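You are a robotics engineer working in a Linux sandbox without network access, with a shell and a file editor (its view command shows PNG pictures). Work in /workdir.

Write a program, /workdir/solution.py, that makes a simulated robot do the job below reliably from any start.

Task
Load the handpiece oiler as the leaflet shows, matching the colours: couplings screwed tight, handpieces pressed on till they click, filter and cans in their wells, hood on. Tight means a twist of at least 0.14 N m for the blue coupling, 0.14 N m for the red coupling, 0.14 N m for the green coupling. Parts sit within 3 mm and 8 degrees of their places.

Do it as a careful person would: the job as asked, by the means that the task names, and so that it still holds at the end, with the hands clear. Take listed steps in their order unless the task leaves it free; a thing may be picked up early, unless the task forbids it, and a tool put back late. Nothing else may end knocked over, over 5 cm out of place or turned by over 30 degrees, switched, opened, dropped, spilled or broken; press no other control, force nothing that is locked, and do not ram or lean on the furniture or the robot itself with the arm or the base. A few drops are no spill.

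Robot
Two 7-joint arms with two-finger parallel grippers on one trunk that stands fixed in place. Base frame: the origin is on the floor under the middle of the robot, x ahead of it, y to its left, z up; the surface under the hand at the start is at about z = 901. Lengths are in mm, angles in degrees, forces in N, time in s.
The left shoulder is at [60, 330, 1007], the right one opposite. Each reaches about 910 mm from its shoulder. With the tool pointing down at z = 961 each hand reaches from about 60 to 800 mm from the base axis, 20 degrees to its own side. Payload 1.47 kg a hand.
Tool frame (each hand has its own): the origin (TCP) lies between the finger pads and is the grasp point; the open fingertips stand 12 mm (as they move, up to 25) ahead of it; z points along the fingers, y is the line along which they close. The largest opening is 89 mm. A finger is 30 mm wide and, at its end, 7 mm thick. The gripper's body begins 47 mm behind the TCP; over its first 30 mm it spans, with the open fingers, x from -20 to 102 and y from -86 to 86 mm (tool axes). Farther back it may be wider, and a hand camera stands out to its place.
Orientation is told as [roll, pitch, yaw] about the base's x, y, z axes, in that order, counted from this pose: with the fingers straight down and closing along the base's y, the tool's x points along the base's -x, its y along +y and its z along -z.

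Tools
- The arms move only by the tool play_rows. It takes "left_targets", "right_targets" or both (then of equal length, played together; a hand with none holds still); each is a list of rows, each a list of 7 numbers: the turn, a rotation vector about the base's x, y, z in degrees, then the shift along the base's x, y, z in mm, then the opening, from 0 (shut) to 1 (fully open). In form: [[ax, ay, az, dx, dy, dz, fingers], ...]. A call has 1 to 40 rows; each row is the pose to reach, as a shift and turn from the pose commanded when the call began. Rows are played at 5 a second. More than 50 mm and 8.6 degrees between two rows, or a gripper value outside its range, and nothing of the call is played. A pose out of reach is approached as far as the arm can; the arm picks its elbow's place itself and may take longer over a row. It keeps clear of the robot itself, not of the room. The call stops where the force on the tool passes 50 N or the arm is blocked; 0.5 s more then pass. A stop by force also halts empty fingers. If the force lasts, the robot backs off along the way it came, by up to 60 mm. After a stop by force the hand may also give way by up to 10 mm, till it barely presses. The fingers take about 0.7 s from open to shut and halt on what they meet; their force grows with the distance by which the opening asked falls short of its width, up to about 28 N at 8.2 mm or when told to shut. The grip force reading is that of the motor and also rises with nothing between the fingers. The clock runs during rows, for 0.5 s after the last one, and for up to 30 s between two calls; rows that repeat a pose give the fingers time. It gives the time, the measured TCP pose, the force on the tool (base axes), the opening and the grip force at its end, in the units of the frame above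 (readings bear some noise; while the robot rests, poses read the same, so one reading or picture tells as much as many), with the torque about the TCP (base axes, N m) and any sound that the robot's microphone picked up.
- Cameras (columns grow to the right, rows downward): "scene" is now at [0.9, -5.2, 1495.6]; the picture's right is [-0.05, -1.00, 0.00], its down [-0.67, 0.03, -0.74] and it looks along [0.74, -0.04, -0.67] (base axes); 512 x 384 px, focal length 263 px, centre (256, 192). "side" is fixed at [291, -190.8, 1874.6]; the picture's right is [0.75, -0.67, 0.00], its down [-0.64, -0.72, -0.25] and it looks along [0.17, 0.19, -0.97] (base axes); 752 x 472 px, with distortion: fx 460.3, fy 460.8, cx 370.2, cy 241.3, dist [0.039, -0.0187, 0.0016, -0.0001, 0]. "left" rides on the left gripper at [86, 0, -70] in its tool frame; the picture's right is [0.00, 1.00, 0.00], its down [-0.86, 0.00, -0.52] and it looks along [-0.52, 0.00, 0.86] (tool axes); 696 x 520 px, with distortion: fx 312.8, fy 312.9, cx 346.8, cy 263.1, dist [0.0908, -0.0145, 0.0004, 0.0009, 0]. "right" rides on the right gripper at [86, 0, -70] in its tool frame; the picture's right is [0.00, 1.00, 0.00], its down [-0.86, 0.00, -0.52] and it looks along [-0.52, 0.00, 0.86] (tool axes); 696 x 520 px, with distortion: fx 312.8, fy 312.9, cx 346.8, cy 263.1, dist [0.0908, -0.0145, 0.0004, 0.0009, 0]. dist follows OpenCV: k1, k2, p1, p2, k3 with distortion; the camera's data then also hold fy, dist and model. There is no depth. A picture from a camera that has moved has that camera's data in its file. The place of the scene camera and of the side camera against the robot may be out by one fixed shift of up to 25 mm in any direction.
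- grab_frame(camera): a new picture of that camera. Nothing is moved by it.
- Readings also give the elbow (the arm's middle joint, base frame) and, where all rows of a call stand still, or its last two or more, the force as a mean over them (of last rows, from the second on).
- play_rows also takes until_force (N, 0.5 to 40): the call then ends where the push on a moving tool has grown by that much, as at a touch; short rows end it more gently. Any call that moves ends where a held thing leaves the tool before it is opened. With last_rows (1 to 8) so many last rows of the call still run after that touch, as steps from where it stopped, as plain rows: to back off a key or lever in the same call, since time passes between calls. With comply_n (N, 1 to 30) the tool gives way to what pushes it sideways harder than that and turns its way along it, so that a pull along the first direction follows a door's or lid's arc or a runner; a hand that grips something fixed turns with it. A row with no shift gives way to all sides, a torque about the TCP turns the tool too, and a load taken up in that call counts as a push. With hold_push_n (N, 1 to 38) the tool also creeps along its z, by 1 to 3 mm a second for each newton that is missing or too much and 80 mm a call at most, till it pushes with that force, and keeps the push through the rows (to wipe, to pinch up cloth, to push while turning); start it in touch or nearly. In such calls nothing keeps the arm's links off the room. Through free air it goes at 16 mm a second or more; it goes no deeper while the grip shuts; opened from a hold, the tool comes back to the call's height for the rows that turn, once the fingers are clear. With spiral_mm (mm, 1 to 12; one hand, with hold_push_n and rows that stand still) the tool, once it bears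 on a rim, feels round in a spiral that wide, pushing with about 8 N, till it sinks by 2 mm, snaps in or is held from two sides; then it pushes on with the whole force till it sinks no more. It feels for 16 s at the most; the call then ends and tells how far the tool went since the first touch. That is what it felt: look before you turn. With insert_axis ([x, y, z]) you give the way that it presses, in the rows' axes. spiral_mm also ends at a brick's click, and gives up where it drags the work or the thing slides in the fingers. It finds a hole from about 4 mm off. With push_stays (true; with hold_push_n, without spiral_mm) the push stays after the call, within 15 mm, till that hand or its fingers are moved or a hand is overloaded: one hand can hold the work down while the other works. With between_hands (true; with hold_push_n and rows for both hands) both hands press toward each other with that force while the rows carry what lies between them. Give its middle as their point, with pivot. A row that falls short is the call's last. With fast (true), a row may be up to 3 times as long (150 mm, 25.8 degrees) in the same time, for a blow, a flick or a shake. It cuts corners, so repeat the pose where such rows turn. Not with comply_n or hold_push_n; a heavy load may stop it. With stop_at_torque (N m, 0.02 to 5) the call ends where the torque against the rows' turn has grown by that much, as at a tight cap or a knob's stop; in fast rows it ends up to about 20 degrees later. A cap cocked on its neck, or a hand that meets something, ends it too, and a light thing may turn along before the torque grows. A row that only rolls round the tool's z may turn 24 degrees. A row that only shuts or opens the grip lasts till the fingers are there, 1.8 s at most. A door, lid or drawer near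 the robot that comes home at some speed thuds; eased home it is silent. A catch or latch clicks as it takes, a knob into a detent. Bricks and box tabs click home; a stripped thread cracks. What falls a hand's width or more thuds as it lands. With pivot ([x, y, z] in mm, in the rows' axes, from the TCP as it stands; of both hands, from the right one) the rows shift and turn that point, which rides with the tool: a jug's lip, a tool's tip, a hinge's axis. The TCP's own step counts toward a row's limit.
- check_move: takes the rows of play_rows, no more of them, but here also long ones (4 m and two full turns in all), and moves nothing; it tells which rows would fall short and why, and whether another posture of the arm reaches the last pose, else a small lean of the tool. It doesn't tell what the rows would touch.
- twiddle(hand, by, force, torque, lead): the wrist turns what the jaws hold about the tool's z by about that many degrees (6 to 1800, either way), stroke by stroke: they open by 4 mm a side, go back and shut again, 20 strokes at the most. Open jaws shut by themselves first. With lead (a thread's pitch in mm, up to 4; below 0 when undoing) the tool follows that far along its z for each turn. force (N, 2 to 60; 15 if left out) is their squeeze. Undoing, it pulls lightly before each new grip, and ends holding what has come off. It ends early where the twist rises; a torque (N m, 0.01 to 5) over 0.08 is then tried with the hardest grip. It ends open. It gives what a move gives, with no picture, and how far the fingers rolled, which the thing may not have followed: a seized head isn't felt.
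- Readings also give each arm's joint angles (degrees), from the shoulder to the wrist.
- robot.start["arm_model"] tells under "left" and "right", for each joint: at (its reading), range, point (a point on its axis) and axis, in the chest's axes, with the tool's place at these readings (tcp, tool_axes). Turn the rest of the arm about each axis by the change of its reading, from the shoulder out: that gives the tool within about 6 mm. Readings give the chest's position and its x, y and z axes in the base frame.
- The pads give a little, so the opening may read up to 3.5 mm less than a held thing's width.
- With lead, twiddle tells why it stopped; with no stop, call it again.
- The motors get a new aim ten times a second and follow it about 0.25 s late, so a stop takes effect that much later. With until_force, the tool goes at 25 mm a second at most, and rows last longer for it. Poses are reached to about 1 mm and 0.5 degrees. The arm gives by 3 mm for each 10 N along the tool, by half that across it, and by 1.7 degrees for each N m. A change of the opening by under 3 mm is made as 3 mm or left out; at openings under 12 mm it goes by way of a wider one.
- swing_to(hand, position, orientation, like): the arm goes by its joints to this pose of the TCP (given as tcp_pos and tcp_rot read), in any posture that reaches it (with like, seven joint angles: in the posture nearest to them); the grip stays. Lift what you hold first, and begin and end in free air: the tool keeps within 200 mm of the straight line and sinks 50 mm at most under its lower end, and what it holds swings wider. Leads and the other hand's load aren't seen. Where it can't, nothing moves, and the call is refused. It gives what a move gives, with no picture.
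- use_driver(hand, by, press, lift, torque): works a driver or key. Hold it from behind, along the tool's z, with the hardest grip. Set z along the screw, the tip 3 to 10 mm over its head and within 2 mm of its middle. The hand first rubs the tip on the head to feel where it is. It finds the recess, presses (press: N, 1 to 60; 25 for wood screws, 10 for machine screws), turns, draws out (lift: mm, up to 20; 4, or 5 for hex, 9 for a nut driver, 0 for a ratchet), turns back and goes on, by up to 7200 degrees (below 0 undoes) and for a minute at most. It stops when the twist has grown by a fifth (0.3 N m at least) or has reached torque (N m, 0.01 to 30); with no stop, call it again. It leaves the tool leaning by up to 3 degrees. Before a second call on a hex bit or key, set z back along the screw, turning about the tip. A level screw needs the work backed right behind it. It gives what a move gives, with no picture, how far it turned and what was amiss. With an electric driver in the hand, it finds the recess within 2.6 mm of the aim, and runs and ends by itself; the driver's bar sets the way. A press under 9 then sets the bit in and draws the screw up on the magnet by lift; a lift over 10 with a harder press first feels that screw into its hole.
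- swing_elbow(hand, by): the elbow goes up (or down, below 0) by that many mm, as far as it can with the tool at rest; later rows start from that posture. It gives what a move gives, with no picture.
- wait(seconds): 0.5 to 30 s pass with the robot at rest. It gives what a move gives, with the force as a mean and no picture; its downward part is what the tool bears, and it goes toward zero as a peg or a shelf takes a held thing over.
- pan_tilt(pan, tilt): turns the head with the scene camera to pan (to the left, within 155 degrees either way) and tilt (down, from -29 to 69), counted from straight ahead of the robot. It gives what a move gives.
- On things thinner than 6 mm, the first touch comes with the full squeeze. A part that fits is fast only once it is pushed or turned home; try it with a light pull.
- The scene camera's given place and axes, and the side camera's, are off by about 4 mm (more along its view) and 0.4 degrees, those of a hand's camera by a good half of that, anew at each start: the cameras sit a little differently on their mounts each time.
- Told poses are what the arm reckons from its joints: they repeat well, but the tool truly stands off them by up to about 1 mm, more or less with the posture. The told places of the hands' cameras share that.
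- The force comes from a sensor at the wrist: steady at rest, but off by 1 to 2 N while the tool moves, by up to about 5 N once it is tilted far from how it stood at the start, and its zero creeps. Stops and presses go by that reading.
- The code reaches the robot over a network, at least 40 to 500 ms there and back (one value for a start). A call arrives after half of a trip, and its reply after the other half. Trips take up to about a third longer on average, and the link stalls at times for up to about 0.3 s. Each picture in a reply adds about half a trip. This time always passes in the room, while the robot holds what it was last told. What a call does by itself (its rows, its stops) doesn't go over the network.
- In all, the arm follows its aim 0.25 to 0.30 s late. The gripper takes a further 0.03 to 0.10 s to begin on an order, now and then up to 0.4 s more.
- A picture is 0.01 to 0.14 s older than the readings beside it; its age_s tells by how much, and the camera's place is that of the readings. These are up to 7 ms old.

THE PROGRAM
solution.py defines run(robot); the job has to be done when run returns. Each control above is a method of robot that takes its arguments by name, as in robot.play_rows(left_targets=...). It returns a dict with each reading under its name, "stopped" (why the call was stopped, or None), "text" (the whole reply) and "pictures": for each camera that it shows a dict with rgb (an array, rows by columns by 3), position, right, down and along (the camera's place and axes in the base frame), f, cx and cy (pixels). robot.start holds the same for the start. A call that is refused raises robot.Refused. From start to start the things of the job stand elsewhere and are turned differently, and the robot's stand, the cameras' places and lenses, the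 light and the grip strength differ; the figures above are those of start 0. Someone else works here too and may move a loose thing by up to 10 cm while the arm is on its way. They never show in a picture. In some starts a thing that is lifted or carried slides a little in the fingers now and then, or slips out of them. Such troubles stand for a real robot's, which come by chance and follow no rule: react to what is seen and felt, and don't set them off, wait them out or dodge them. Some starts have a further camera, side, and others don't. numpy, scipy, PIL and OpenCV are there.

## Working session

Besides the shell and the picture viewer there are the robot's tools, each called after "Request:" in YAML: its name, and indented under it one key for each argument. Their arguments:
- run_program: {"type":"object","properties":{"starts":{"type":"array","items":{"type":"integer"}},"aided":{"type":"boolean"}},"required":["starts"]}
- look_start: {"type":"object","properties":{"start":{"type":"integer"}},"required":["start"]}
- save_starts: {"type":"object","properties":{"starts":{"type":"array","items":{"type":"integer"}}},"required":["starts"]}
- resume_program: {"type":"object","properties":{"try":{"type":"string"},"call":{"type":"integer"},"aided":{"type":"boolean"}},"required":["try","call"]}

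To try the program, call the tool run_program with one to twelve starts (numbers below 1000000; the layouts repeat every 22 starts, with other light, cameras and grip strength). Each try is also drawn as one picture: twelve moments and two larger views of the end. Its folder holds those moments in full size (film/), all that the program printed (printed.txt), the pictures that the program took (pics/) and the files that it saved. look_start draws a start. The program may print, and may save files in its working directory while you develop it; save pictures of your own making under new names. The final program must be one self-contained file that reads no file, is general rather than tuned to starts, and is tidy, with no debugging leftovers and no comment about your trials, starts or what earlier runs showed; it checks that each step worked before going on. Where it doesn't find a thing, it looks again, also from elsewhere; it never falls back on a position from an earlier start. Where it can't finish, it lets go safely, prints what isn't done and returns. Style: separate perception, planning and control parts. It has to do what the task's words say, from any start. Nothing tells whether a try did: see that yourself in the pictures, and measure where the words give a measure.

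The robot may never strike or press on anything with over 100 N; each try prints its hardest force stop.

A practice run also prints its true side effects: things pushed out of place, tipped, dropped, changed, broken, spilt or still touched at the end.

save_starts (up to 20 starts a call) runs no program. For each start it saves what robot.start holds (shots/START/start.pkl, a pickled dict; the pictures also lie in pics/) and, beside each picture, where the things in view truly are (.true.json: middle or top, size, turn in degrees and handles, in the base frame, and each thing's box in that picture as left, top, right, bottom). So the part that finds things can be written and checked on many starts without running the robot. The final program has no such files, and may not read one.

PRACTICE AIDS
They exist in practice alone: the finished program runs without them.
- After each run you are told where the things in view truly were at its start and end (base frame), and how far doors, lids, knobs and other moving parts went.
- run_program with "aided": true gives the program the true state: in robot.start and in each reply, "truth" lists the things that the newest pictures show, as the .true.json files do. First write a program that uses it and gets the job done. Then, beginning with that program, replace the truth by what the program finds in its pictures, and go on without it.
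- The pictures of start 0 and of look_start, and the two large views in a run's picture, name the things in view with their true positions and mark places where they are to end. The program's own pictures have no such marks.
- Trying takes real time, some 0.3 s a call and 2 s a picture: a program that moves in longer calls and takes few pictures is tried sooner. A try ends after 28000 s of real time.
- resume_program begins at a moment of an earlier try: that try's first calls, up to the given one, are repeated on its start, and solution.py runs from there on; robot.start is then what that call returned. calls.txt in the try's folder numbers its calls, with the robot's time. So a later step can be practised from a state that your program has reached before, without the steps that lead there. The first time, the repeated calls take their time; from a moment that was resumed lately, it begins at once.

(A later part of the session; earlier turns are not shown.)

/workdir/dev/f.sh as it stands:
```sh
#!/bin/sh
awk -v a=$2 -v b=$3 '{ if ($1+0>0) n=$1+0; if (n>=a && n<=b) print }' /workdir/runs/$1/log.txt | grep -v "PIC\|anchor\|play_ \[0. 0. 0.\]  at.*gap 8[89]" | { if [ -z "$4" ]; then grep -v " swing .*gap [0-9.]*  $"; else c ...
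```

```bash
cd /workdir; cat src/q_plan.py
```

```text
ARM_RADIUS = 70.0
ROOMY = 8.0
VIEW_DISTANCES = (220, 270, 330, 400)


class Variety:
    """Stirs numbers a little, and more after each trouble, so that a new attempt differs from the last."""

    def __init__(self):
        self.amount, self.chance = 0.0, np.random.default_rng(0)

    def stir(self, values, scale=1.0):
        return values + self.amount * np.asarray(scale) * (self.chance.random(np.shape(values)) - 0.5)


@lru_cache(maxsize=64)
def hand_clouds(gap):
    """The hand as clouds of points, each with the distance that it has to keep from things."""
    fingers = finger_boxes(gap)
    return ([(box.skin(7), 1.2) for box in fingers[:4]] + [(box.skin(11), 1.5) for box in fingers[4:]]
            + [(solid.skin(16), 4.0) for solid in PALM])


def part_clouds(part, in_tool):
    return [(in_tool.at(solid.skin()), 1.0) for solid in part.solids]


def slack(clouds, places, axes, things, most):
    """For many poses: by how much the clouds clear the things, up to most. Below 0 they are too near."""
    least = np.broadcast_to(most, len(places)).astype(float)
    for points, margin in clouds:
        middle = points.mean(0)
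        radius = np.linalg.norm(points - middle, axis=1).max()
        live = np.flatnonzero(least > -ROOMY)
        middles = places[live] + axes[live] @ middle
        for thing in things if len(live) else ():
            local = thing.pose.local(middles)
            hub, extent = local.mean(0), norm(np.ptp(local, axis=0))
            keep = margin + thing.margin
            for solid in thing.solids:
                if solid.distance(hub) - extent - radius - keep > least.max():
                    continue
                near = live[solid.distance(local) - radius - keep < least[live]]
                if len(near):
                    cloud = thing.pose.local(places[near, None] + points @ axes[near].transpose(0, 2, 1))
                    least[near] = np.minimum(least[near], solid.distance(cloud).min(1) - keep)
    return np.maximum(least, -ROOMY)


def arm_slack(arm, q, things):
    balls = arm.balls(q)
    return np.min([t.distance(balls).min(1) - t.margin for t in things], 0) - ARM_RADIUS


def arm_as_thing(arm, q, tool, gap):
    """An arm with its hand, as something for the other arm and its camera to get round."""
    joints = tool.local(arm.spine(q)[0])
    links = [rod("white", a - 45 * unit(b - a), b + 45 * unit(b - a), 58) for a, b in zip(joints, joints[1:])]
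    return Thing("arm", finger_boxes(gap) + PALM + links, tool, margin=25)


class Grips:
    """The ways to hold a part: tool poses in its frame, for each style of grip at each spin about its axis."""

    def __init__(self, part):
        tip = fingertip(part.width)
        radius = part.width / 2
        flat_sided = part.kind not in ("coupling", "handpiece", "filter", "can")
        depths = (14.6, 18, 22) if flat_sided else sorted({radius - 9.5, radius - 6, radius - 2, max(radius - 2, 14.6)})
        shank = np.outer(np.arange(*part.shank, 0.5), UP)
        enough = min(20, 0.7 * np.ptp(part.shank))
        tools, quality, back = [], [], []
        for lean, height, depth in itertools.product(range(-130, 131, 10), part.finger_heights, depths):
            R = tool_down(0, lean)
            side = 1 if lean >= 0 else -1
            corners = np.array([[-PAD_HALF_WIDTH, 0, tip], [PAD_HALF_WIDTH, 0, tip]]) @ R.T
            tool = Pose([side * (depth - (side * corners[:, 0]).max()), 0, height - corners[:, 2].min()], R)
            x, _, z = tool.local(shank).T
            held = 0.5 * np.sum((np.abs(x) < PAD_HALF_WIDTH - 2) & (z < tip - 1.5) & (z > tip - PAD_LENGTH + 2))
            if held >= 0.45 * enough and (lean or depth >= 13):
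                tools.append(tool)
                quality.append(min(held / enough, 1) + 0.3 * min(depth / 12, 1))
                back.append(max(55, part.height - height + 20))
        spins = [Pose(R=turn(a * UP)) for a in range(0, 360, 180 if flat_sided else 15)]
        self.shape = (len(tools), len(spins))
        self.places, self.axes = stacked([spin @ tool for tool in tools for spin in spins])
        self.quality = np.array(quality)
        palm = hand_clouds(part.width)[-len(PALM):]
        self.off_palm = slack(palm, self.places, self.axes, [Thing("", part.solids, Pose(), 0)], 1) > 0
        self.back = np.repeat(back, len(spins))


def by_its_ends(part):
    """A lying part taken as an upright block, whose two ends the fingers are to hold."""
    radius = part.width / 2
    across = unit(np.cross(part.pose.z, UP))
    R = axes_along(np.cross(across, part.pose.z), across)
    pose = Pose(part.pose.at(part.height / 2 * UP) - radius * R[:, 2], R)
    block = Box(part.colour, (-radius, -part.height / 2, 0), (radius, part.height / 2, 2 * radius))
    return Part(part.name, [block], pose, kind=f"lying {part.kind}", width=part.height, shank=(radius - 4, radius + 4),
                finger_heights=(2.2, 6))


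@dataclass
class Hold:
    """Where a hand works on a part: its pose there, drawn back from it, and with the part lifted."""
    side: str
    pose: Pose
    back: Pose
    back_joints: np.ndarray
    lifted: Pose
    lifted_joints: np.ndarray
    width: float
    opening: float


class Holds:
    """Many tool poses, each rated for each arm by the room round it and the ease of reaching it."""

    def __init__(self, arms, places, axes, back, lift, gaps, things, usable=True):
        self.places, self.axes, self.lift, self.gaps = places, axes, lift * UP, gaps
        self.back = np.reshape(back, (-1, 1)) * unit(UP - axes[:, :, 2])
        self.room = np.where(usable, ROOMY, -ROOMY)
        for gap, shift in ([(max(gaps), share * self.back) for share in (0, 0.3, 0.6, 1)]
                           + [(min(gaps), share * self.lift) for share in (0, 0.5, 1)]):
            self.room = slack(hand_clouds(gap), places + shift, axes, things, self.room)
            self.room[self.room < 0] = -ROOMY
        self.merit, self.joints = {}, {}
        for side, arm in arms.items():
            self.merit[side] = np.full(len(places), -np.inf)
            self.joints[side] = np.zeros((2, len(places), 7))
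            free = np.flatnonzero(self.room >= 0)
            if len(free):
                self._reach(side, arm, free, things)

    def _reach(self, side, arm, free, things):
        q, ease = arm.solve(self.places[free], self.axes[free])
        for k, shift in enumerate((self.back, self.lift)):
            self.joints[side][k, free], there = arm.track(q, (self.places + shift)[free], self.axes[free])
            ease = np.minimum(ease, there)
        lean = np.degrees(np.arccos(np.clip(-self.axes[free, 2, 2], -1, 1)))
        stretch = np.linalg.norm(self.places[free] - arm.shoulder, axis=1)
        merit = (0.4 * self.room[free] / ROOMY + 1.5 * np.minimum(ease, 0.4) - lean / 150 - stretch / 1500
                 - np.abs(q[:, 6]) / 2000 - np.abs(self.axes[free, 2, 1]))
        self.merit[side][free] = np.where((ease >= 0) & (arm_slack(arm, q, things) >= 0), merit, -np.inf)

    def hold(self, side, index):
        pose = Pose(self.places[index], self.axes[index])
        back_joints, lifted_joints = self.joints[side][:, index]
        return Hold(side, pose, pose.shifted(self.back[index]), back_joints, pose.shifted(self.lift), lifted_joints,
                    min(self.gaps), max(self.gaps))

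    def best(self):
        side = max(self.merit, key=lambda s: self.merit[s].max())
        index = self.merit[side].argmax()
        return self.hold(side, index) if np.isfinite(self.merit[side][index]) else None


@dataclass
class Move:
    """One hand takes a part and sets it down elsewhere."""
    part: Part
    take: Hold
    leave: Hold
    merit: float
    to_seat: bool = False

    @property
    def goal(self):
        return self.leave.pose @ self.take.pose.inv() @ self.part.pose


class Planner:
    """Chooses grips, places to change a grip, viewpoints and routes."""

    def __init__(self, room, arms, variety):
        self.room, self.arms, self.variety = room, arms, variety
        self.grips = {}

    def next_move(self, part):
        """The move that takes a part to its seat, or else a step nearer to that; None if there is none."""
        things = self.room.things(part)
        brushing = [replace(t, margin=-9) if t.name == "leaflet" else t for t in things if t.name != "cloth"]
        move = self._advance(part, 16, things) or self._advance(part, 8, things) or self._advance(part, 9, brushing)
        if move:
            return move
        near = self.loose_near(part.centre, part)
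        for blocking in [[other] for other in near[:3]] + [near[:2], near]:
            move = self.move_away(blocking, part.centre)
            if move and self._advance(part, 9, [t for t in brushing if t not in blocking]):
                return move
        return None

    def _advance(self, part, spare, things):
        takes, seat = (self._holds(part, pose, spare, things)
                       for pose in (part.pose, self.room.seat_of(part).shifted(part.rest * UP)))
        move = self._pair(part, takes, seat)
        if move:
            return replace(move, to_seat=True)
        move = takes.best() and self._regrip(part, takes, seat, spare, things)
        if not move and abs(part.pose.z[2]) < 0.8:
            move = self._lay_anew(part, part, seat, spare, things)
            if not move and part.height + spare < WIDEST_GAP:
                move = self._lay_anew(part, by_its_ends(part), seat, spare, things)
        return move

    def loose_near(self, point, but):
        """The loose parts round a point, the nearest first."""
        loose = [p for p in self.room.parts if p is not but and p.pose is not None and not self.room.at_seat(p)]
        return sorted((p for p in loose if p.distance(point) < 220), key=lambda p: p.distance(point))

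    def move_away(self, parts, point):
        """A move that takes one of these parts away from a point."""
        for part in parts:
            things = self.room.things(part)
            takes = self._holds(part, part.pose, 10, things)
            for spot in self._free_spots(part, point)[:6] if takes.best() else ():
                move = self._pair(part, takes, self._holds(part, self._resting(part, spot, part.pose.R), 10, things))
                if move:
                    return move
        return None

    def _holds(self, part, pose, spare, things):
        if part.kind not in self.grips:
            self.grips[part.kind] = Grips(part)
        grips = self.grips[part.kind]
        axes = pose.R @ grips.axes
        usable = grips.off_palm & (np.abs(axes[:, 2, 1]) < 0.55) & (axes[:, 2, 2] < -0.15)
        return Holds(self.arms, pose.at(grips.places), axes, grips.back, self.lift(part, pose),
                     (part.width, part.width + spare), things, usable)

    def lift(self, part, pose):
        """How far a part has to go straight up to be free."""
        over_handpieces = part.kind == "hood" and self.room.oiler.distance(pose.p) < 25
        return part.solids[1].high[2] + 5 if over_handpieces else 45.0

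    def _pair(self, part, takes, leaves):
        """The best grip that works at both ends; a round part may be spun in between."""
        grips = self.grips[part.kind]
        spins = grips.shape[1]
        same = np.where(np.eye(spins), 0, 0 if part.kind in ("coupling", "filter", "can", "hood") else -np.inf)
        moves = []
        for side in self.arms:
            a, b = (self.variety.stir(holds.merit[side]).reshape(grips.shape) for holds in (takes, leaves))
            merit = grips.quality[:, None, None] + a[:, :, None] + b[:, None] + same
            style, i, j = np.unravel_index(merit.argmax(), merit.shape)
            if np.isfinite(merit.max()):
                moves.append(Move(part, takes.hold(side, style * spins + i), leaves.hold(side, style * spins + j),
                                  merit.max()))
        return max(moves, key=lambda move: move.merit, default=None)

    def _free_spots(self, part, shun=None):
        """Bare places on the table in front of the robot, the roomiest and most central first."""
        spots = self.room.table.pose.at([[x, y, 0] for x in (310, 350, 390, 430) for y in range(-300, 301, 60)])
        free = np.min([t.distance(spots + 5 * UP) + 50 * (t is self.room.board)
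                       for t in self.room.things(part, self.room.table)], 0)
        if shun is not None:
            free = np.minimum(free, np.linalg.norm(spots - shun, axis=1) - 90)
        order = np.argsort(0.15 * np.linalg.norm(spots[:, :2] - [400, 0], axis=1) - np.minimum(free, 120))
        return spots[order][free[order] > (130 if part.kind == "hood" else 85)]

    @staticmethod
    def _resting(part, spot, R):
        pose = Pose(spot - level(R[:, 2]) * part.height / 2, R)
        return pose.shifted((spot[2] - lowest_point(part, pose)) * UP)

    def _regrip(self, part, takes, seat, spare, things):
        """A move that stands the part on a free spot from where it can go to its seat."""
        options = []
        for spot in self._free_spots(part)[:10]:
            for yaw in (0, 60, -60) if part.kind in ("handpiece", "hood") else (0,):
                there = self._holds(part, Pose(spot, turn(yaw * UP)), spare, things)
                first, second = self._pair(part, takes, there), self._pair(part, there, seat)
                if first and second:
                    options.append((first.merit + second.merit, first))
            if len(options) >= 3:
                break
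        return max(options, key=lambda option: option[0])[1] if options else None

    def _lay_anew(self, part, held, seat, spare, things):
        """A move that lays a lying part on a free spot, if can be so that it can go to its seat from there.

        held is the part as the fingers are to take it.
        """
        takes = self._holds(held, held.pose, spare, things)
        shoulders = sorted((arm.shoulder for arm in self.arms.values()), key=lambda at: norm(at - seat.places[0]))
        flat = turn_onto(part.pose.z, unit(level(part.pose.z))) @ held.pose.R
        moves = []
        for askew, spot, shoulder in itertools.product((0, 50, -50, 110, -110), self._free_spots(part)[:6], shoulders):
            if not takes.best() or len(moves) > 14:
                break
            spin = turn((azimuth(shoulder - spot) + askew - azimuth(part.pose.z)) * UP)
            move = self._pair(held, takes, self._holds(held, self._resting(held, spot, spin @ flat), spare, things))
            if move:
                moves.append(replace(move, part=part))
                if self._pair(part, self._holds(part, moves[-1].goal, spare, things), seat):
                    return moves[-1]
        return max(moves, key=lambda move: move.merit, default=None)

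    def put_aside(self, side, part, tool):
        """A hold for setting a held part down on a free spot, standing or lying, if can be much as it is held."""
        along = unit(level(part.pose.z) if abs(part.pose.z[2]) < 0.8 else np.cross(tool.y, UP))
        axes = sorted((UP, along, -along), key=lambda axis: angle_between(axis, part.pose.z))
        spots = self._free_spots(part)[:8]
        for rise, axis in itertools.product((4, 20), axes) if len(spots) else ():
            R = turn_onto(part.pose.z, axis) @ part.pose.R
            tools = [self._resting(part, spot + rise * UP, turn(yaw * UP) @ R) @ part.pose.inv() @ tool
                     for spot in spots for yaw in range(0, 360, 30)]
            hold = Holds({side: self.arms[side]}, *stacked(tools), part.height, 45, (part.width, part.width + 16),
                         self.room.things(part)).best()
            if hold:
                return hold
        return None

    def can_set_down(self, side, part, tool):
        return Holds({side: self.arms[side]}, *stacked([tool]), 40, 0, (part.width, part.width + 8),
                     self.room.things(part)).best() is not None

    def screwing_hold(self, coupling):
        """A hold straight over a coupling on its stud, and the longest stroke that the wrist has room for."""
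        sides = np.arange(0, 360, 15)
        point = self.room.seat_of(coupling).p + (6 + fingertip(coupling.width)) * UP
        holds = Holds(self.arms, *stacked([Pose(point, tool_down(a)) for a in sides]), 45, 0,
                      (coupling.width, coupling.width + 14), self.room.things(coupling))
        merits = dict(holds.merit)
        for stroke in (120, 90, 60, 30):
            swept = range(-stroke // 15, 1)
            for side, merit in merits.items():
                arm = self.arms[side]
                wrist_free = np.abs(holds.joints[side][0, :, 6] + stroke * arm.axes[6] @ arm.tool.z) < 140
                holds.merit[side] = np.where(wrist_free, np.mean([np.roll(merit, -k) for k in swept], 0), -np.inf)
            if holds.best():
                return holds.best(), stroke
        return None, 0

    def swivelling_move(self, handpiece, by):
        """A move that turns a handpiece on its coupling by this angle."""
        things = self.room.things(handpiece)
        before, after = (self._holds(handpiece, handpiece.pose.turned(a * UP), 12, things) for a in (0, by))
        return self._pair(handpiece, before, after)

    def pressing_hold(self, handpiece):
        """A hold with the shut fingertips on the crown of a handpiece that sits on its coupling."""
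        crown = handpiece.pose.at(self.room.scale * CROWN)
        for lean in (0, 5, 10, 15, 20):
            tools = [Pose(crown - fingertip(0) * R[:, 2], R) for R in (tool_down(a, lean) for a in range(0, 360, 15))]
            hold = Holds(self.arms, *stacked(tools), 25, 0, (0,), self.room.things(handpiece)).best()
            if hold:
                return hold
        return None


def viewpoints(arm, joints, mount, targets, slopes, earlier, things, subject, variety):
    """Tool poses with postures from which the hand's camera sees some points freely, and from other sides than before.

    slopes is the range of angles from the vertical, earlier are the cameras' places so far. The best come first.
    """
    in_picture = unit([(x, y, 1) for x, y in ((0, 0.35), (0, 0.05), (0, -0.3), (-0.35, -0.3), (0.35, -0.3))])
    tools = [tool_down(side, lean) for side in range(0, 360, 15) for lean in (-30, -15, 0, 15, 30, 45, 60)]
    options = [(R, -R @ mount.R @ ray, distance)
               for R, ray, distance in itertools.product(tools, in_picture, VIEW_DISTANCES)]
    axes, backs, distances = (np.array(column) for column in zip(*options))
    slope = np.degrees(np.arccos(backs[:, 2]))
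    axes, backs, distances = (a[(slope > slopes[0]) & (slope < slopes[1])] for a in (axes, backs, distances))
    target = np.mean(targets, 0)
    eyes = target + distances[:, None] * backs
    places = eyes - axes @ mount.p
    to_eyes = eyes[:, None] - targets
    x, y, z = np.moveaxis(-to_eyes @ axes @ mount.R, -1, 0)
    framed = ((np.abs(y / z + 0.05) < 0.6) & (np.abs(x / z) < np.where(y / z > 0.05, 0.25, 0.9))).all(1)
    lines = targets + to_eyes * np.geomspace(10 / distances, 1, 40)[..., None, None]
    in_sight = np.min([t.distance(lines if t.name == "arm" else lines[11:]).min((0, 2)) for t in things
                       if t is not subject and t.name not in ("table", "board", "peg")], 0)
    room = slack(hand_clouds(WIDEST_GAP), places, axes, things, np.where(framed & (in_sight > -3), 50, -ROOMY))
    free = np.flatnonzero(room > 20)
    if not len(free):
        return []
    q, ease = arm.solve(places[free], axes[free])
    apart = np.degrees(np.arccos(np.clip(backs[free] @ unit(np.reshape(earlier, (-1, 3)) - target).T, -1, 1)))
    merit = (np.minimum(in_sight[free], 18) / 12 + apart.min(1, initial=60) / 40 + np.minimum(ease, 0.4)
             + room[free] / 100 - np.abs(q - joints).max(1) / 400 - np.abs(q[:, 4]) / 150 - distances[free] / 250)
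    merit[(ease < 0.1) | (arm_slack(arm, q, things) < 20) | (q[:, 5] < 15)] = -np.inf
    best = np.argsort(-variety.stir(merit))[:30:6]
    return [(Pose(places[free[k]], axes[free[k]]), q[k]) for k in best if np.isfinite(merit[k])]


def route(arm, start, goal, clouds, things, keep_up=None):
    """Postures to swing through from start to goal, as clear of things as can be; None if there is no way.

    keep_up is a direction in the tool frame that has to stay near the vertical.
    """
    def room_at(q):
        return np.minimum(slack(clouds, *arm.forward(q)[2:], things, 45), arm_slack(arm, q, things) + 15)

    def costs(nodes, pairs, clearance):
        legs = [np.linspace(nodes[i], nodes[j], int(np.abs(nodes[i] - nodes[j]) @ [10, 10, 6, 8, 4, 4, 2] / 20) + 4)
                for i, j in pairs]
        q = np.vstack(legs)
        room, axes = room_at(q), arm.forward(q)[3]
        tipped = np.zeros(len(q)) if keep_up is None else np.degrees(np.arccos(np.clip((axes @ keep_up)[:, 2], -1, 1)))
        for leg in np.split(np.arange(len(q)), np.cumsum([len(leg) for leg in legs])[:-1]):
            ends, gone = leg[[0, -1]], 0.5 * np.maximum(np.arange(len(leg)) - 5, 0) - 1
            needed = np.minimum(np.minimum(room[ends[0]] + gone, room[ends[1]] + gone[::-1]), clearance)
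            clear = (room[leg] >= needed).all() and (room[leg] < -2).sum() < 6
            upright = tipped[leg].max() < tipped[ends].max() + 12
            yield 15 + len(leg) + (((45 - room[leg]) / 10) ** 2).sum() if clear and upright else np.inf

    def over_the_way():
        ends = arm.forward([start, goal])[2]
        for share in (0, 1, 0.35, 0.65):
            q, place = start + share * (goal - start), ends[0] + share * (ends[1] - ends[0])
            inward = unit(level(arm.shoulder - place))
            shifts = ((60, 0), (130, 0), (60, 70), (130, 100), (210, 0), (210, 140))[::1 if share in (0, 1) else 3]
            places = np.array([place + rise * UP + pull * inward for rise, pull in shifts])
            axes = np.tile(arm.pose(q).R, (len(places), 1, 1))
            postures, ease = arm.track(np.tile(q, (len(places), 1)), places, axes, steps=10)
            postures = np.vstack([postures[ease > -0.7], arm.raised(q, 5), arm.raised(q, 11)])
            yield from postures[arm.allows(postures) & (room_at(postures) > 14)]

    def round_the_ends():
        scatter = np.random.default_rng(0).uniform(-1, 1, (120, 7)) * [1, 1, 0.3, 1.5, 2, 2, 3]
        for q, spread in itertools.product((start, goal), (5, 12, 25)):
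            postures = q + spread * scatter
            yield from postures[np.argsort(-room_at(postures) * arm.allows(postures))[:4]]

    def straightened(a, b):
        """The postures after a up to b, with more between them where the tool's way is much bent."""
        places = arm.forward(np.linspace(a, b, 7))[2]
        stray = np.linalg.norm(places - np.linspace(places[0], places[-1], 7), axis=1).max()
        if stray < 90 and places[:, 2].min() > places[[0, -1], 2].min() - 20:
            return [b]
        return straightened(a, (a + b) / 2) + straightened((a + b) / 2, b)

    nodes = [start, goal]
    if next(costs(nodes, [(0, 1)], 14)) < 130:
        return straightened(start, goal)
    for stopovers, clearance in ((over_the_way, 14), (round_the_ends, 6)):
        nodes += stopovers()
        pairs = list(itertools.combinations(range(len(nodes)), 2))
        graph = np.full((len(nodes), len(nodes)), np.inf)
        graph[tuple(np.transpose(pairs))] = list(costs(nodes, pairs, clearance))
        onward = dijkstra(graph, directed=False, indices=1, return_predecessors=True)[1]
        way, at = [], 0
        while onward[at] >= 0:
            way += straightened(nodes[at], nodes[onward[at]])
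            at = onward[at]
        if way:
            return way
    return None
```

```bash
cd /workdir; cat src/f_room.py
```

```text
SURFACE_Z = 901.0  # roughly, as a first guess: the true height is measured on the oiler
SURE, PLAIN = 0.38, 0.6  # how well a part's model has to match the pictures: at the least, and to be beyond doubt


def seen_values(view, image, points):
    """A picture's values at points of the room; NaN where it doesn't show them."""
    pixels = view.project(points)
    return np.where(sample(view.open, pixels) > 0.99, sample(image, pixels), np.nan)


def middle_of(values):
    """Along the first axis: the median of the values that are not NaN, or 0."""
    return np.ma.filled(np.ma.median(np.ma.masked_invalid(values), 0), 0.0)


def find_board(views, oiler):
    """The blue-grey board under the oiler, from where its tint ends on each side."""
    reds = [np.log(view.rgb[..., 0] + 5) - 0.9 * np.log(view.grey + 5) for view in views]

    def edge(outward, nearest, farthest, half_length):
        reach = np.arange(nearest, farthest, 0.5)
        grid = reach[:, None] * outward + np.linspace(-1, 1, 80)[:, None, None] * half_length * np.cross(UP, outward)
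        rises = []
        for view, red in zip(views, reds):
            from_outside = oiler.local(view.camera.p) @ outward > reach
            points = oiler.at(grid - np.outer(from_outside, BOARD_THICKNESS * UP))
            rises.append(ndimage.gaussian_filter1d(seen_values(view, red, points), 2, order=1))
        return reach[middle_of(np.vstack(rises)).argmax()] + 1.5

    low = (-edge(-X, 105, 160, 220), -edge(-Y, 250, 330, 100), -BOARD_THICKNESS)
    high = (edge(X, 105, 140, 220), edge(Y, 250, 330, 100), 0)
    return Thing("board", [Box("clear", low, high)], oiler, margin=0)


def leaflet_end(views, foot, rough):
    """The leaflet's right end, a margin past the level lines of its print; the rough end may lie too far out."""
    y, z = np.mgrid[rough - 30:rough + 150:2, 24:72:2]
    strip = foot.at(np.dstack([np.full(y.shape, 8), y, z]))
    light = np.log(middle_of([seen_values(view, view.grey, strip) for view in views]) + 5)
    steps = np.abs(light[:, 2:] - light[:, :-2])
    printed = ndimage.binary_dilation((steps > 0.07) & (steps < 1), np.ones((1, 2)))
    lined = ndimage.binary_opening(printed, np.ones((26, 1)))
    return max(y[lined.any(1), 0].min() - 24, rough) if lined.any() else rough


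def find_surroundings(views, board):
    """Rough hulls of what stands round the board: the printed leaflet behind it and the heaps of teal cloth."""
    top = board.solids[0]
    x, y = np.mgrid[-400:300:6, -700:700:6]
    grid = np.dstack([x, y, np.full(x.shape, top.low[2])])

    def on_table(image_of):
        return middle_of([seen_values(view, image_of(view), board.pose.at(grid)) for view in views])

    def print_lines(view):
        strokes = cv2.morphologyEx(np.log(view.grey + 5), cv2.MORPH_BLACKHAT, np.ones((5, 5)))
        return cv2.dilate(strokes, np.ones((11, 11)))

    def patches(mask, least):
        labels, count = ndimage.label(ndimage.binary_opening(ndimage.binary_closing(mask, iterations=2), iterations=2))
        return [cells for cells in (grid[labels == k + 1] for k in range(count)) if len(cells) >= least]

    things = []
    for cells in patches((on_table(lambda view: view.share("cloth")) > 0.5) & (top.distance(grid) > 8), 300):
        low, high = cells.min(0), cells.max(0)
        inset = np.minimum(45, (high - low) / 3)
        hulls = [Box("clear", low, high + 45 * UP), Box("clear", low + inset, high - inset + 120 * UP)]
        things.append(Thing("cloth", hulls, board.pose, margin=-5))
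    for cells in patches((on_table(print_lines) > 0.09) & (x > top.high[0] + 12) & (np.abs(y) < top.high[1] + 20), 100):
        cells = cells[cells[:, 0] < np.percentile(cells[:, 0], 2) + 50]
        ys = np.unique(cells[:, 1])
        slope, front, _, _ = theilslopes([cells[cells[:, 1] == y, 0].min() for y in ys], ys)
        foot = board.pose @ Pose([front - 8, 0, top.low[2]], turn(-azimuth([1, slope]) * UP) @ turn(LEAFLET_LEAN * Y))
        right = leaflet_end(views, foot, ys[0]) - 4
        hull = Box("clear", (0, right, 0), (250, max(ys[-1], right + LEAFLET_WIDTH) + 4, 295))
        things.append(Thing("leaflet", [hull], foot))
    return things


class Room:
    """What is known of the workplace."""

    def __init__(self, views, oiler_pose, scale):
        self.scale = scale
        self.oiler = Thing("oiler", [s.scaled(scale) for s in OILER_MARKS + OILER_BODY], oiler_pose, margin=0)
        self.board = find_board(views, oiler_pose)
        self.table = Thing("table", [Box("clear", (150, -2000, -500), (2000, 2000, 0))],
                           Pose((oiler_pose.p[2] - BOARD_THICKNESS) * UP), margin=0)
        trunk = Thing("trunk", [Box("clear", (-150, -130, 0), (100, 130, 1650))], Pose())
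        self.fixed = [self.table, self.board, self.oiler, trunk] + find_surroundings(views, self.board)
        self.parts = make_parts(scale)
        self.mistaken = []  # parts with places where they seemed to be, but a closer look didn't show them

    def things(self, *without):
        return [t for t in self.fixed + self.parts if t.pose is not None and t not in without]

    def seat_of(self, part):
        return self.oiler.pose @ part.seat

    def at_seat(self, part):
        """Whether the part stands in or on what guides it to its seat."""
        return not part.lost and self.near_seat(part, 3)

    def near_seat(self, part, within=12):
        """Whether the part stood within so many mm of its seat when it was last seen."""
        if part.pose is None:
            return False
        off, tilt = part.pose.p - self.seat_of(part).p, angle_between(part.pose.z, UP)
        return norm(level(off)) < within and abs(off[2]) < part.rest + within and tilt < within + 5

    def may_rest_at(self, part, points, surface_z):
        """Where to look for a part: near its known place, or, if it is lost, wherever there is room."""
        if not part.lost:
            return part.distance(points) < 25
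        ruled_out = ([t.distance(points) < -8 for t in self.fixed if t.name in ("oiler", "leaflet")]
                     + [self.board.distance(points * [1, 1, 0] + (surface_z + 4) * UP) < -3]
                     + [np.linalg.norm(points - place, axis=1) < 25 for which, place in self.mistaken if which is part])
        return ~np.any(ruled_out, 0) & (points[:, 0] > 120) & (np.linalg.norm(points[:, :2], axis=1) < 1100)

    def twist_of(self, part):
        """By how much a part is turned from how it belongs; 0 for a round one."""
        period = {"handpiece": 360, "hood": 180}.get(part.kind)
        return wrap(azimuth(part.pose.x) - azimuth(self.oiler.pose.x), period) if period else 0.0

    def is_home(self, part):
        return self.at_seat(part) and part.pose.p[2] - self.seat_of(part).p[2] < 2.5 and abs(self.twist_of(part)) < 8

    def hiding_places(self, views):
        """Places to look at that cover the table, first those of which these views show the least."""
        cells = self.board.pose.at([[x, y, 15] for x in range(-375, 226, 25) for y in range(-500, 501, 25)])
        cells = cells[np.min([t.distance(cells) for t in self.things()], 0) > 5]
        seen = sum(sight.sees(cells)[1] for sight in self.sights(views))
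        doubt = 1 / ((0.2 + seen) * (30 + self.board.distance(cells))) ** 2
        apart = np.linalg.norm(cells - cells[:, None], axis=2)
        while doubt.any():
            best = ((apart < 70) @ doubt).argmax()
            doubt[apart[best] < 180] = 0
            yield cells[best]

    def sights(self, views, subject=None, also=()):
        """The views, each with how far it sees past the things other than the subject."""
        things = [t for t in self.things(subject) if not getattr(t, "lost", False)]
        return [Sight(view, things + list(also), getattr(subject, "colour", None)) for view in views]

    def move_oiler(self, pose):
        for part in self.parts:
            if self.at_seat(part):
                part.pose = pose @ self.oiler.pose.inv() @ part.pose
        self.oiler.pose = pose

    def add_pegs(self):
        """The pegs on which the handpieces stand stay behind when those are taken."""
        peg = [Round("clear", -PEG_BASE, 0, 12).scaled(self.scale), Round("clear", 0, 18, 5).scaled(self.scale)]
        self.fixed += [Thing("peg", peg, Pose(part.pose.p), margin=0) for part in self.parts
                       if part.kind == "handpiece" and part.pose is not None and part.pose.z[2] > 0.9]

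    def lost(self):
        return [part for part in self.parts if part.lost]

    def review(self, views):
        """Brings the parts' poses up to date as far as these views show them."""
        for part in self.loose():
            if part.kind != "hood":
                part.pose = self.find(part, views, PLAIN) or part.pose
        for _ in range(2):
            for part in self.moved(views):
                part.lost = True
            self.update(self.lost(), views)

    @contextmanager
    def searching(self):
        """Keeps the hands higher than a part that hasn't been found may stand."""
        self.fixed.append(replace(self.table, pose=self.table.pose.shifted(max(p.height for p in self.parts) * UP)))
        try:
            yield
        finally:
            self.fixed.pop()

    def update(self, parts, views):
        """Looks for these parts: first for those that show plainly, which then can't be taken for others."""
        missing = sorted(parts, key=lambda part: -part.height)
        for least in (PLAIN, PLAIN, SURE)[len(missing) == 1:]:
            for part in list(missing):
                pose = self.find(part, views, least)
                if pose:
                    part.pose, part.lost = pose, False
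                    missing.remove(part)
        for part in missing:
            part.lost = True

    def find(self, part, views, least):
        """Looks for a resting part in these views; gives its pose, or None if it doesn't show as surely as that."""
        sights = self.sights(views, part)
        if self.near_seat(part):
            upright = turn_onto(part.pose.z, UP) @ part.pose.R
            pose, sureness = find_seated(sights, part, Pose(self.seat_of(part).p, upright))
            if sureness > 0.7 * least:
                return pose
        for ways, levels, needed in self._searches(part, least):
            pose, sureness = find_part(sights, part, ways, levels, partial(self.may_rest_at, part))
            if sureness > needed and (part.kind != "hood" or self._hood_can_be(sights, part, pose)):
                pose = self._settled(sights, part, pose)
                return spin_handpiece(sights, part, pose) if part.kind == "handpiece" else pose
        return None

    def _searches(self, part, least):
        """How and at what heights to look for a part, the likeliest first, each with how well it has to match."""
        ways, heights = resting_poses(part), (self._surfaces(part), self.table.pose.p[2] + np.array([25, 48, 68]))
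        if part.kind != "hood":
            return [(ways, levels, least) for levels in heights]
        standing, lying = ([way for way in ways if (way.z[2] > 0.5) == upright] for upright in (True, False))
        last_resort = [(lying, levels, PLAIN) for levels in heights if least < PLAIN]
        return [(standing, levels, least) for levels in heights] + last_resort

    def _hood_can_be(self, sights, hood, pose):
        """The hood is known by its knob alone. At a new place that has to show twice, with room for the body."""
        new = hood.lost or norm(pose.p - hood.pose.p) > 15
        body = pose.at(hood.solids[1].skin())
        return (sum(bool(shows([sight], replace(hood, pose=pose))) for sight in sights) >= 2 * new
                and min(t.distance(body).min() for t in self.fixed if t.name in ("oiler", "leaflet", "table")) > -15)

    def _surfaces(self, part):
        table, board = self.table.pose.p[2], self.board.pose.p[2]
        return [table, board] + [board + PEG_BASE * self.scale] * (part.kind == "handpiece")

    def loose(self):
        return [part for part in self.parts if not part.lost and not self.at_seat(part)]

    def moved(self, views):
        """The parts that these views show to have left their places."""
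        return [part for part in self.parts if not part.lost and shows(self.sights(views, part), part) is False]

    def shift_of(self, part, views):
        """The small, level shift by which these views correct a part's pose; None if it has left its place."""
        sights = self.sights(views, part)
        if shows(sights, part) is None:
            return np.zeros(3)
        pose, sureness = refine_part(sights, part, part.pose, (9, 4, 3), settled=True)
        shift = level(pose.at(part.key.middle) - part.pose.at(part.key.middle))
        return shift if sureness > SURE and norm(shift) < 6 and pose.angle_to(part.pose) < 12 else None

    def _settled(self, sights, part, pose):
        """Sets a fitted pose flat on the table or the board, if it nearly is so."""
        flat = min((UP, -UP, unit(level(pose.z))), key=lambda axis: angle_between(axis, pose.z))
        if angle_between(flat, pose.z) < 7:
            pose = pose.turned(turn_of(turn_onto(pose.z, flat)), pose.at(part.key.middle))
        surfaces = self._surfaces(part)[::2 if part.kind == "handpiece" and pose.z[2] > 0.9 else 1]
        drop = min((lowest_point(part, pose) - z for z in surfaces), key=abs)
        if abs(drop) < 2.5:
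            pose = refine_part(sights, part, pose.shifted(-drop * UP), (4, 3), settled=True)[0]
        return pose
```

```bash
cd /workdir; grep -E "^(81[0-9]) " runs/020_start113/log.txt | cut -c1-420; sh dev/f.sh 020_start113 1030 1340 | grep -v "find \|find_oiler"; cat src/r_control.py
```

```text
810 PIC left
811 1507 l play_ [-1.4  0.1  0.8] {'until_force': 8.0} at [641.4, 37.9, 1049.5] [0.0, 10.1, 151.2] F [0.1, -0.1, -0.1] [0.0, 0.02, -0.03] gap 31.6  
812 1510 l play_ [  0.    0.  -33.5] {'until_force': 4.0} at [641.1, 37.8, 1033.5] [0.0, 10.0, 151.2] F [0.0, 0.3, -0.7] [-0.02, 0.02, -0.04] gap 31.6 stopped in row 16 (left hand): the force on the tool changed by as much as was asked; the commanded pose now l 
813 1529 l play_ [0. 0. 0.] {'hold_push_n': 8, 'spiral_mm': 3, 'insert_axis': [0, 0, -1]} at [638.1, 39.5, 1018.5] [0.1, 11.2, 150.9] F [6.0, -3.6, 7.3] [-0.21, -0.24, 0.05] gap 31.6  {'the left tool went since the first touch': [-3.0, 1.8, 0.2]}
814 1530 l play_ [0.  0.  4.4]  at [638.0, 40.1, 1018.4] [0.2, 10.8, 151.6] F [7.1, -3.8, 3.2] [-0.17, -0.24, 0.0] gap 31.6  
815 1531 l play_ [0. 0. 2.]  at [637.7, 40.3, 1018.5] [0.2, 10.6, 151.7] F [5.6, -2.9, 1.2] [-0.13, -0.21, 0.0] gap 31.6  
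816 1533 l play_ [0. 0. 0.]  at [637.7, 40.4, 1018.5] [0.3, 10.6, 151.7] F [0.1, 0.1, 0.4] [-0.01, 0.03, -0.03] gap 48.0  
817 1536 r swing   at [439.8, -322.6, 1174.7] [12.1, -0.7, -100.7] q [  4 -26  -1 110  -4  83 -76] gap 88.8  
818 1538 r swing   at [299.8, -520.1, 1200.2] [-0.1, 10.1, 144.8] q [-37 -36  -1 112   0  93  -3] gap 88.8  
819 1540 l play_ [-4.2  2.3 54.8]  at [631.0, 43.4, 1072.2] [0.1, 9.9, 151.7] F [0.1, 0.2, 0.7] [-0.03, 0.05, -0.04] gap 48.0  
 shift_of None foot [630.4 355.4 931.8] tilt 90.0 az 94 yaw -86.0 | TRUE(1032) err [-0.9 1.7 -2.2] tilt 87 yaw 94
1033 1914 l play_ [0. 0. 0.] at [622.4 468.9 1014.1] F [-0.1 0.2 1.1] gap 56.8 
!! 1033 Trouble: the cleaner can isn't where it was.
====== 1067 cleaner can
 next_move cleaner can: l lean 29 cam -87 open 56 -> l lean 59 cam 76 open 56 seat True merit 2.0
1076 1985 l play_ [0. 0. 0.] at [714.7 456.7 1058.6] F [-0.4 0.6 0.0] gap 56.8 
 shift_of [1.2 -0.7 0. ] foot [631. 354. 931.8] tilt 90.0 az 93 yaw -87.3 | TRUE(1081) err [1. 0.4 -2.2] tilt 87 yaw 94
1082 1998 l play_ [2.1 -19.4 -69.9] uf4 at [626.8 448.6 945.0] F [0.8 0.0 3.1] gap 56.8 
1083 2000 l play_ [0. 0. 0.] at [626.1 448.7 944.9] F [0.1 -0.2 1.7] gap 46.8 
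1084 2002 l play_ [0. 0. 45.] at [626.7 448.3 989.4] F [0.4 0.2 -1.0] gap 46.8 
 route NONE [-24.3 28.4 1.6 77.7 27.4 85.6 -115.1] [12.8 41.2 0.1 56.1 60.1 87.2 83.2]
!! 1084 Trouble: the left hand has no free way.
 route NONE [-24.3 28.4 1.6 77.7 27.4 85.6 -115.1] [51.1 -39.2 0.5 157.8 5.9 32.1 -10. ]
1085 2025 l play_ [0. 0. -81.8] uf4 at [626.7 448.3 944.9] F [0.4 -0.2 1.1] gap 46.8 STOP
1086 2027 l play_ [0. 0. 0.] at [626.7 448.5 943.9] F [0.7 -0.3 1.0] gap 67.2 
1087 2029 l play_ [-0.8 16.1 60. ] at [625.2 464.5 1004.2] F [-0.1 0.1 0.4] gap 67.2 
====== 1121 cleaner can
 next_move cleaner can: l lean 39 cam 95 open 56 -> l lean 50 cam -103 open 56 seat True merit 2.0
1129 2094 l play_ [0. 0. 0.] at [610.0 507.2 1060.8] F [0.1 0.7 0.2] gap 56.8 
 shift_of None foot [629.8 354.7 931.8] tilt 90.0 az 95 yaw -84.6 | TRUE(1134) err [-1. 1.9 -2.2] tilt 88 yaw 95
1135 2103 l play_ [0. 0. 0.] at [619.4 465.0 1027.1] F [0.3 0.0 0.4] gap 56.8 
!! 1135 Trouble: the cleaner can isn't where it was.
====== 1169 cleaner can
 next_move cleaner can: l lean 39 cam 94 open 56 -> l lean 50 cam -103 open 56 seat True merit 2.0
1177 2168 l play_ [0. 0. 0.] at [540.5 449.6 1106.9] F [0.0 0.9 0.0] gap 56.8 
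 shift_of None foot [629.7 354.6 931.8] tilt 90.0 az 94 yaw -85.8 | TRUE(1181) err [0.3 1.9 -2.2] tilt 88 yaw 95
1182 2176 l play_ [0. 0. 0.] at [622.4 455.6 1041.1] F [-0.1 -0.1 0.2] gap 56.8 
!! 1182 Trouble: the cleaner can isn't where it was.
====== 1216 cleaner can
 next_move cleaner can: l lean 59 cam -85 open 56 -> l lean 29 cam 91 open 56 seat True merit 2.1
1224 2241 l play_ [0. 0. 0.] at [498.3 486.2 1071.8] F [-0.2 0.5 -0.3] gap 56.8 
 shift_of [1. -3.1 0. ] foot [630.3 351.3 931.8] tilt 90.0 az 95 yaw -85.0 | TRUE(1229) err [-0. -1.5 -2.2] tilt 88 yaw 95
1230 2253 l play_ [4.1 -39.2 -62.7] uf4 at [622.7 454.0 952.2] F [0.5 -0.1 3.5] gap 56.8 STOP
1231 2254 l play_ [0. 0. 1.6] at [622.2 454.6 954.0] F [0.3 -0.5 2.8] gap 56.8 
1232 2256 l play_ [-2.4 28.6 50.2] at [619.0 483.0 1003.4] F [-0.1 -0.1 0.8] gap 56.8 
!! 1232 Trouble: the fingers met something on their way to the cleaner can.
====== 1266 cleaner can
 next_move cleaner can: l lean 14 cam -84 open 63 -> l lean 0 cam 48 open 63 seat False merit 2.0
1274 2341 l play_ [0. 0. 0.] at [625.9 518.0 1106.6] F [-0.1 0.7 0.2] gap 64.0 
 shift_of [0.5 0.6 0. ] foot [630.5 352.4 931.8] tilt 90.0 az 95 yaw -84.8 | TRUE(1278) err [-0.1 1.6 -2.2] tilt 88 yaw 95
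1279 2353 l play_ [13.8 1.8 -101.5] uf4 at [622.7 407.2 940.1] F [0.1 0.4 0.1] gap 64.0 
1280 2354 l play_ [0. 0. 0.] at [622.8 407.3 940.4] F [0.2 0.5 0.0] gap 46.4 
1281 2357 l play_ [0. 0. 45.] at [623.1 407.1 984.6] F [-0.1 0.6 -1.5] gap 46.4 
 route NONE [-8.8 7.6 0.8 109.4 0.7 48. -93. ] [47.9 -6.6 0. 121.2 0. 65.4 96.6]
!! 1281 Trouble: the left hand has no free way.
 route NONE [-8.8 7.6 0.8 109.4 0.7 48. -93. ] [56. -19.4 0.2 133.7 -16.1 67.1 8. ]
1282 2377 l play_ [0. 0. -77.3] uf4 at [623.8 407.2 940.3] F [-0.7 0.4 0.6] gap 46.4 STOP
1283 2378 l play_ [0. 0. 0.] at [623.8 407.2 940.3] F [-0.1 0.7 0.2] gap 66.4 
1284 2380 l play_ [-7.9 -0.7 60. ] at [615.0 406.5 1000.2] F [0.0 0.4 -0.2] gap 66.4 
====== 1318 cleaner can
 next_move cleaner can: l lean 29 cam 96 open 56 -> l lean 59 cam -103 open 56 seat True merit 1.9
1326 2450 l play_ [0. 0. 0.] at [625.7 517.1 1106.6] F [0.0 0.4 0.1] gap 56.4 
 shift_of None foot [631.1 352. 931.8] tilt 90.0 az 96 yaw -83.8 | TRUE(1330) err [-1.5 2.1 -2.2] tilt 88 yaw 96
1331 2456 l play_ [0. 0. 0.] at [618.9 464.6 1011.0] F [-0.1 0.3 0.8] gap 56.4 
!! 1331 Trouble: the cleaner can isn't where it was.
!! 1333 Not loaded: cleaner can oil can splash hood.
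!! 1333 calls 1333 sim 2460 s real 4937 s cpu 426 done 7
# ======================================================================================
# Control
# ======================================================================================

class Trouble(Exception):
    """A step didn't work out."""


class Refusal(Trouble):
    """The robot refused a call and didn't move."""


class NoWay(Trouble):
    """No free way to a pose was found, and nothing was moved."""


class Link:
    """The robot's controls and the latest readings that they gave."""

    def __init__(self, robot):
        self.robot, self.readings = robot, robot.start
        self.clicked = False  # since a part was last taken

    def call(self, control, **arguments):
        try:
            self.readings = getattr(self.robot, control)(**arguments)
        except self.robot.Refused as refusal:
            raise Refusal(f"{control} was refused: {refusal}") from refusal
        self.clicked |= any(sound in str(self.readings.get("heard")) for sound in ("snap", "click"))
        return self.readings

    def picture(self, camera):
        return self.robot.grab_frame(camera=camera)["pictures"][camera]


class Hand:
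    """One arm with its gripper, its camera and what it holds."""

    def __init__(self, link, side):
        start = link.readings
        self.link, self.side = link, side
        self.outward = 1 if side == "left" else -1
        self.arm = Arm(start["arm_model"][side], Pose(start["chest position"], np.transpose(start["chest axes"])))
        self.home = Pose([300, 520 * self.outward, 1200], tool_down(35 * self.outward, 10))
        self.aim, self.opening = self.pose, self.gap  # what was last commanded
        self.mount, self.told_mount = NOMINAL_MOUNT, None
        self.load = self.load_in_tool = None

    def read(self, name):
        return np.array(self.link.readings[f"{self.side}_{name}"], float)

    @property
    def pose(self):
        return Pose(self.read("tcp_pos"), tool_axes(self.read("tcp_rot")))

    @property
    def joints(self):
        return self.read("joint angles")

    @property
    def gap(self):
        return float(self.read("finger_gap"))

    @property
    def force(self):
        return self.read("force")

    def as_thing(self):
        return arm_as_thing(self.arm, self.joints, self.pose, self.gap)

    def clouds(self):
        return hand_clouds(round(self.gap)) + (part_clouds(self.load, self.load_in_tool) if self.load else [])

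    def _call(self, control, **arguments):
        reply = self.link.call(control, **arguments)
        self.aim = self.pose
        if self.load:
            part = self.load
            part.pose = self.pose @ self.load_in_tool
            if self.gap < 3:
                self.load, part.pose, part.lost = None, None, True
                raise Trouble(f"the {part.name} slipped out of the fingers")
        return reply

    def _play(self, poses, **options):
        rows = [[*turn_of(pose.R @ self.aim.R.T), *(pose.p - self.aim.p), min(self.opening / WIDEST_GAP, 1)]
                for pose in poses]
        return self._call("play_rows", **{f"{self.side}_targets": np.array(rows).tolist()}, **options)

    def move(self, goal, step=15.0, **options):
        """Goes straight to a pose by so many mm a row; False if the move was stopped on the way."""
        start = self.aim
        way = goal.p - start.p
        count = int(np.clip(np.ceil(max(norm(way) / step, start.angle_to(goal) / 4)), 1, 40))
        stopped = self._play([start.towards(goal, (k + 1) / count) for k in range(count)], **options)["stopped"]
        share = np.clip((self.pose.p - start.p) @ way / (way @ way + 1e-9), 0, 1)
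        reached = start.towards(goal, share) if stopped else goal
        if norm(reached.p - self.pose.p) < 4:
            self.aim = reached
        return not stopped and self.aim is goal

    def draw_back(self, height, **options):
        """Goes up and backward to a height."""
        back = UP - self.aim.z
        self.move(self.aim.shifted(back * max(height - self.aim.p[2], 0) / back[2]), **options)

    def swing(self, goal, joints, splits=2):
        """Goes to a pose by the joints; where the robot refuses that, in halves, and at last by rows along that way."""
        start = self.joints
        try:
            reply = self._call("swing_to", hand=self.side, position=goal.p.tolist(),
                               orientation=tool_angles(goal.R).tolist(), like=np.asarray(joints).tolist())
        except Refusal:
            if splits:
                self.swing(self.arm.pose((start + joints) / 2), (start + joints) / 2, splits - 1)
                return self.swing(goal, joints, splits - 1)
            way = np.linspace(start, joints, min(int(np.abs(joints - start).sum() / 3) + 3, 40))
            reply = self._play([self.arm.pose(q) for q in way[1:-1]] + [goal])
        if not reply["stopped"] and 5 < norm(self.pose.p - goal.p) < 20:
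            reply = self._play([self.aim.towards(goal, 0.5), goal, goal])
        if reply["stopped"] or norm(self.pose.p - goal.p) > 5:
            raise Trouble(f"the {self.side} arm fell short of its goal ({reply['stopped']})")
        self.aim = goal

    def set_opening(self, opening):
        if abs(opening - self.opening) > 1:
            aim, self.opening = self.aim, opening
            self._play([aim, aim])
            self.aim = aim

    def grip(self, part, width):
        self.set_opening(0)
        if not -6 < self.gap - width < 4:
            raise Trouble(f"the fingers shut to {self.gap:.0f} mm, not to the {width:.0f} mm of the {part.name}")
        self.link.clicked = part.fastened = False
        self.load, self.load_in_tool = part, self.pose.inv() @ part.pose
        self.load_in_tool.p[1] -= self.pose.local(part.pose.at(part.height / 2 * UP))[1]

    def let_go(self, opening):
        self.load = None
        self.set_opening(opening)

    def nudge(self, shift):
        """Shifts the hand from what was last commanded, also against a force."""
        self._play([self.aim.shifted(shift)] * 2)

    def ease_off(self, free_force):
        """Rises until the hand feels little more than it did in free air."""
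        for _ in range(4):
            push = (self.force - free_force)[2]
            if push > 2.5:
                self.nudge(0.6 * push * UP)

    def press(self, most):
        """Presses down harder and harder until something clicks, keeping the fingertips from pushing sideways."""
        tips, free_force = fingertip(0) * UP, self.force
        start = self.pose.at(tips)
        for _ in range(25):
            push, drift = self.force - free_force, self.pose.at(tips) - start
            if self.link.clicked or push[2] > most or norm(drift) > 7:
                break
            self.nudge(level(push / 8 - drift) - 2.5 * UP)
        self.ease_off(free_force)

    def feel_for_hole(self, radius, force):
        """Presses the load down and rubs it round in a spiral; True if it was felt to sink in."""
        reply = self._play([self.aim] * 2, hold_push_n=force, spiral_mm=radius, insert_axis=[0, 0, -1])
        return "sank" in (reply["stopped"] or "")

    def roll(self, degrees):
        """Turns about the fingers' own direction."""
        poses = [self.aim.turned(a * self.aim.z) for a in np.linspace(0, degrees, int(abs(degrees) / 20) + 2)[1:]]
        if not self._play(poses)["stopped"]:
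            self.aim = poses[-1]

    def screw(self, by, torque):
        """Turns what lies between the fingers clockwise, stroke by stroke; True if the torque was reached."""
        reply = self._call("twiddle", hand=self.side, by=by, force=20, torque=torque, lead=1.5)
        self.opening = self.gap
        why = reply["stopped"] or ""
        if why and "torque asked" not in why:
            raise Trouble(f"the screwing stopped: {why}")
        return bool(why)

    def look(self):
        """A picture from the hand's camera, taken at rest."""
        self.link.call("wait", seconds=0.5)
        view = View(self.link.picture(self.side))
        self.told_mount = self.told_mount or self.pose.inv() @ view.told
        view.ride_on(view.told @ self.told_mount.inv(), self.mount, self.gap)
        return view

    def calibrate(self, views):
        """Finds the camera's true mount from views with open fingers, and corrects them by it."""
        mount, misfit = find_mount(views)
        self.mount = mount if misfit < 0.6 else self.told_mount
        for view in views:
            view.ride_on(view.told @ self.told_mount.inv(), self.mount, self.gap)
```

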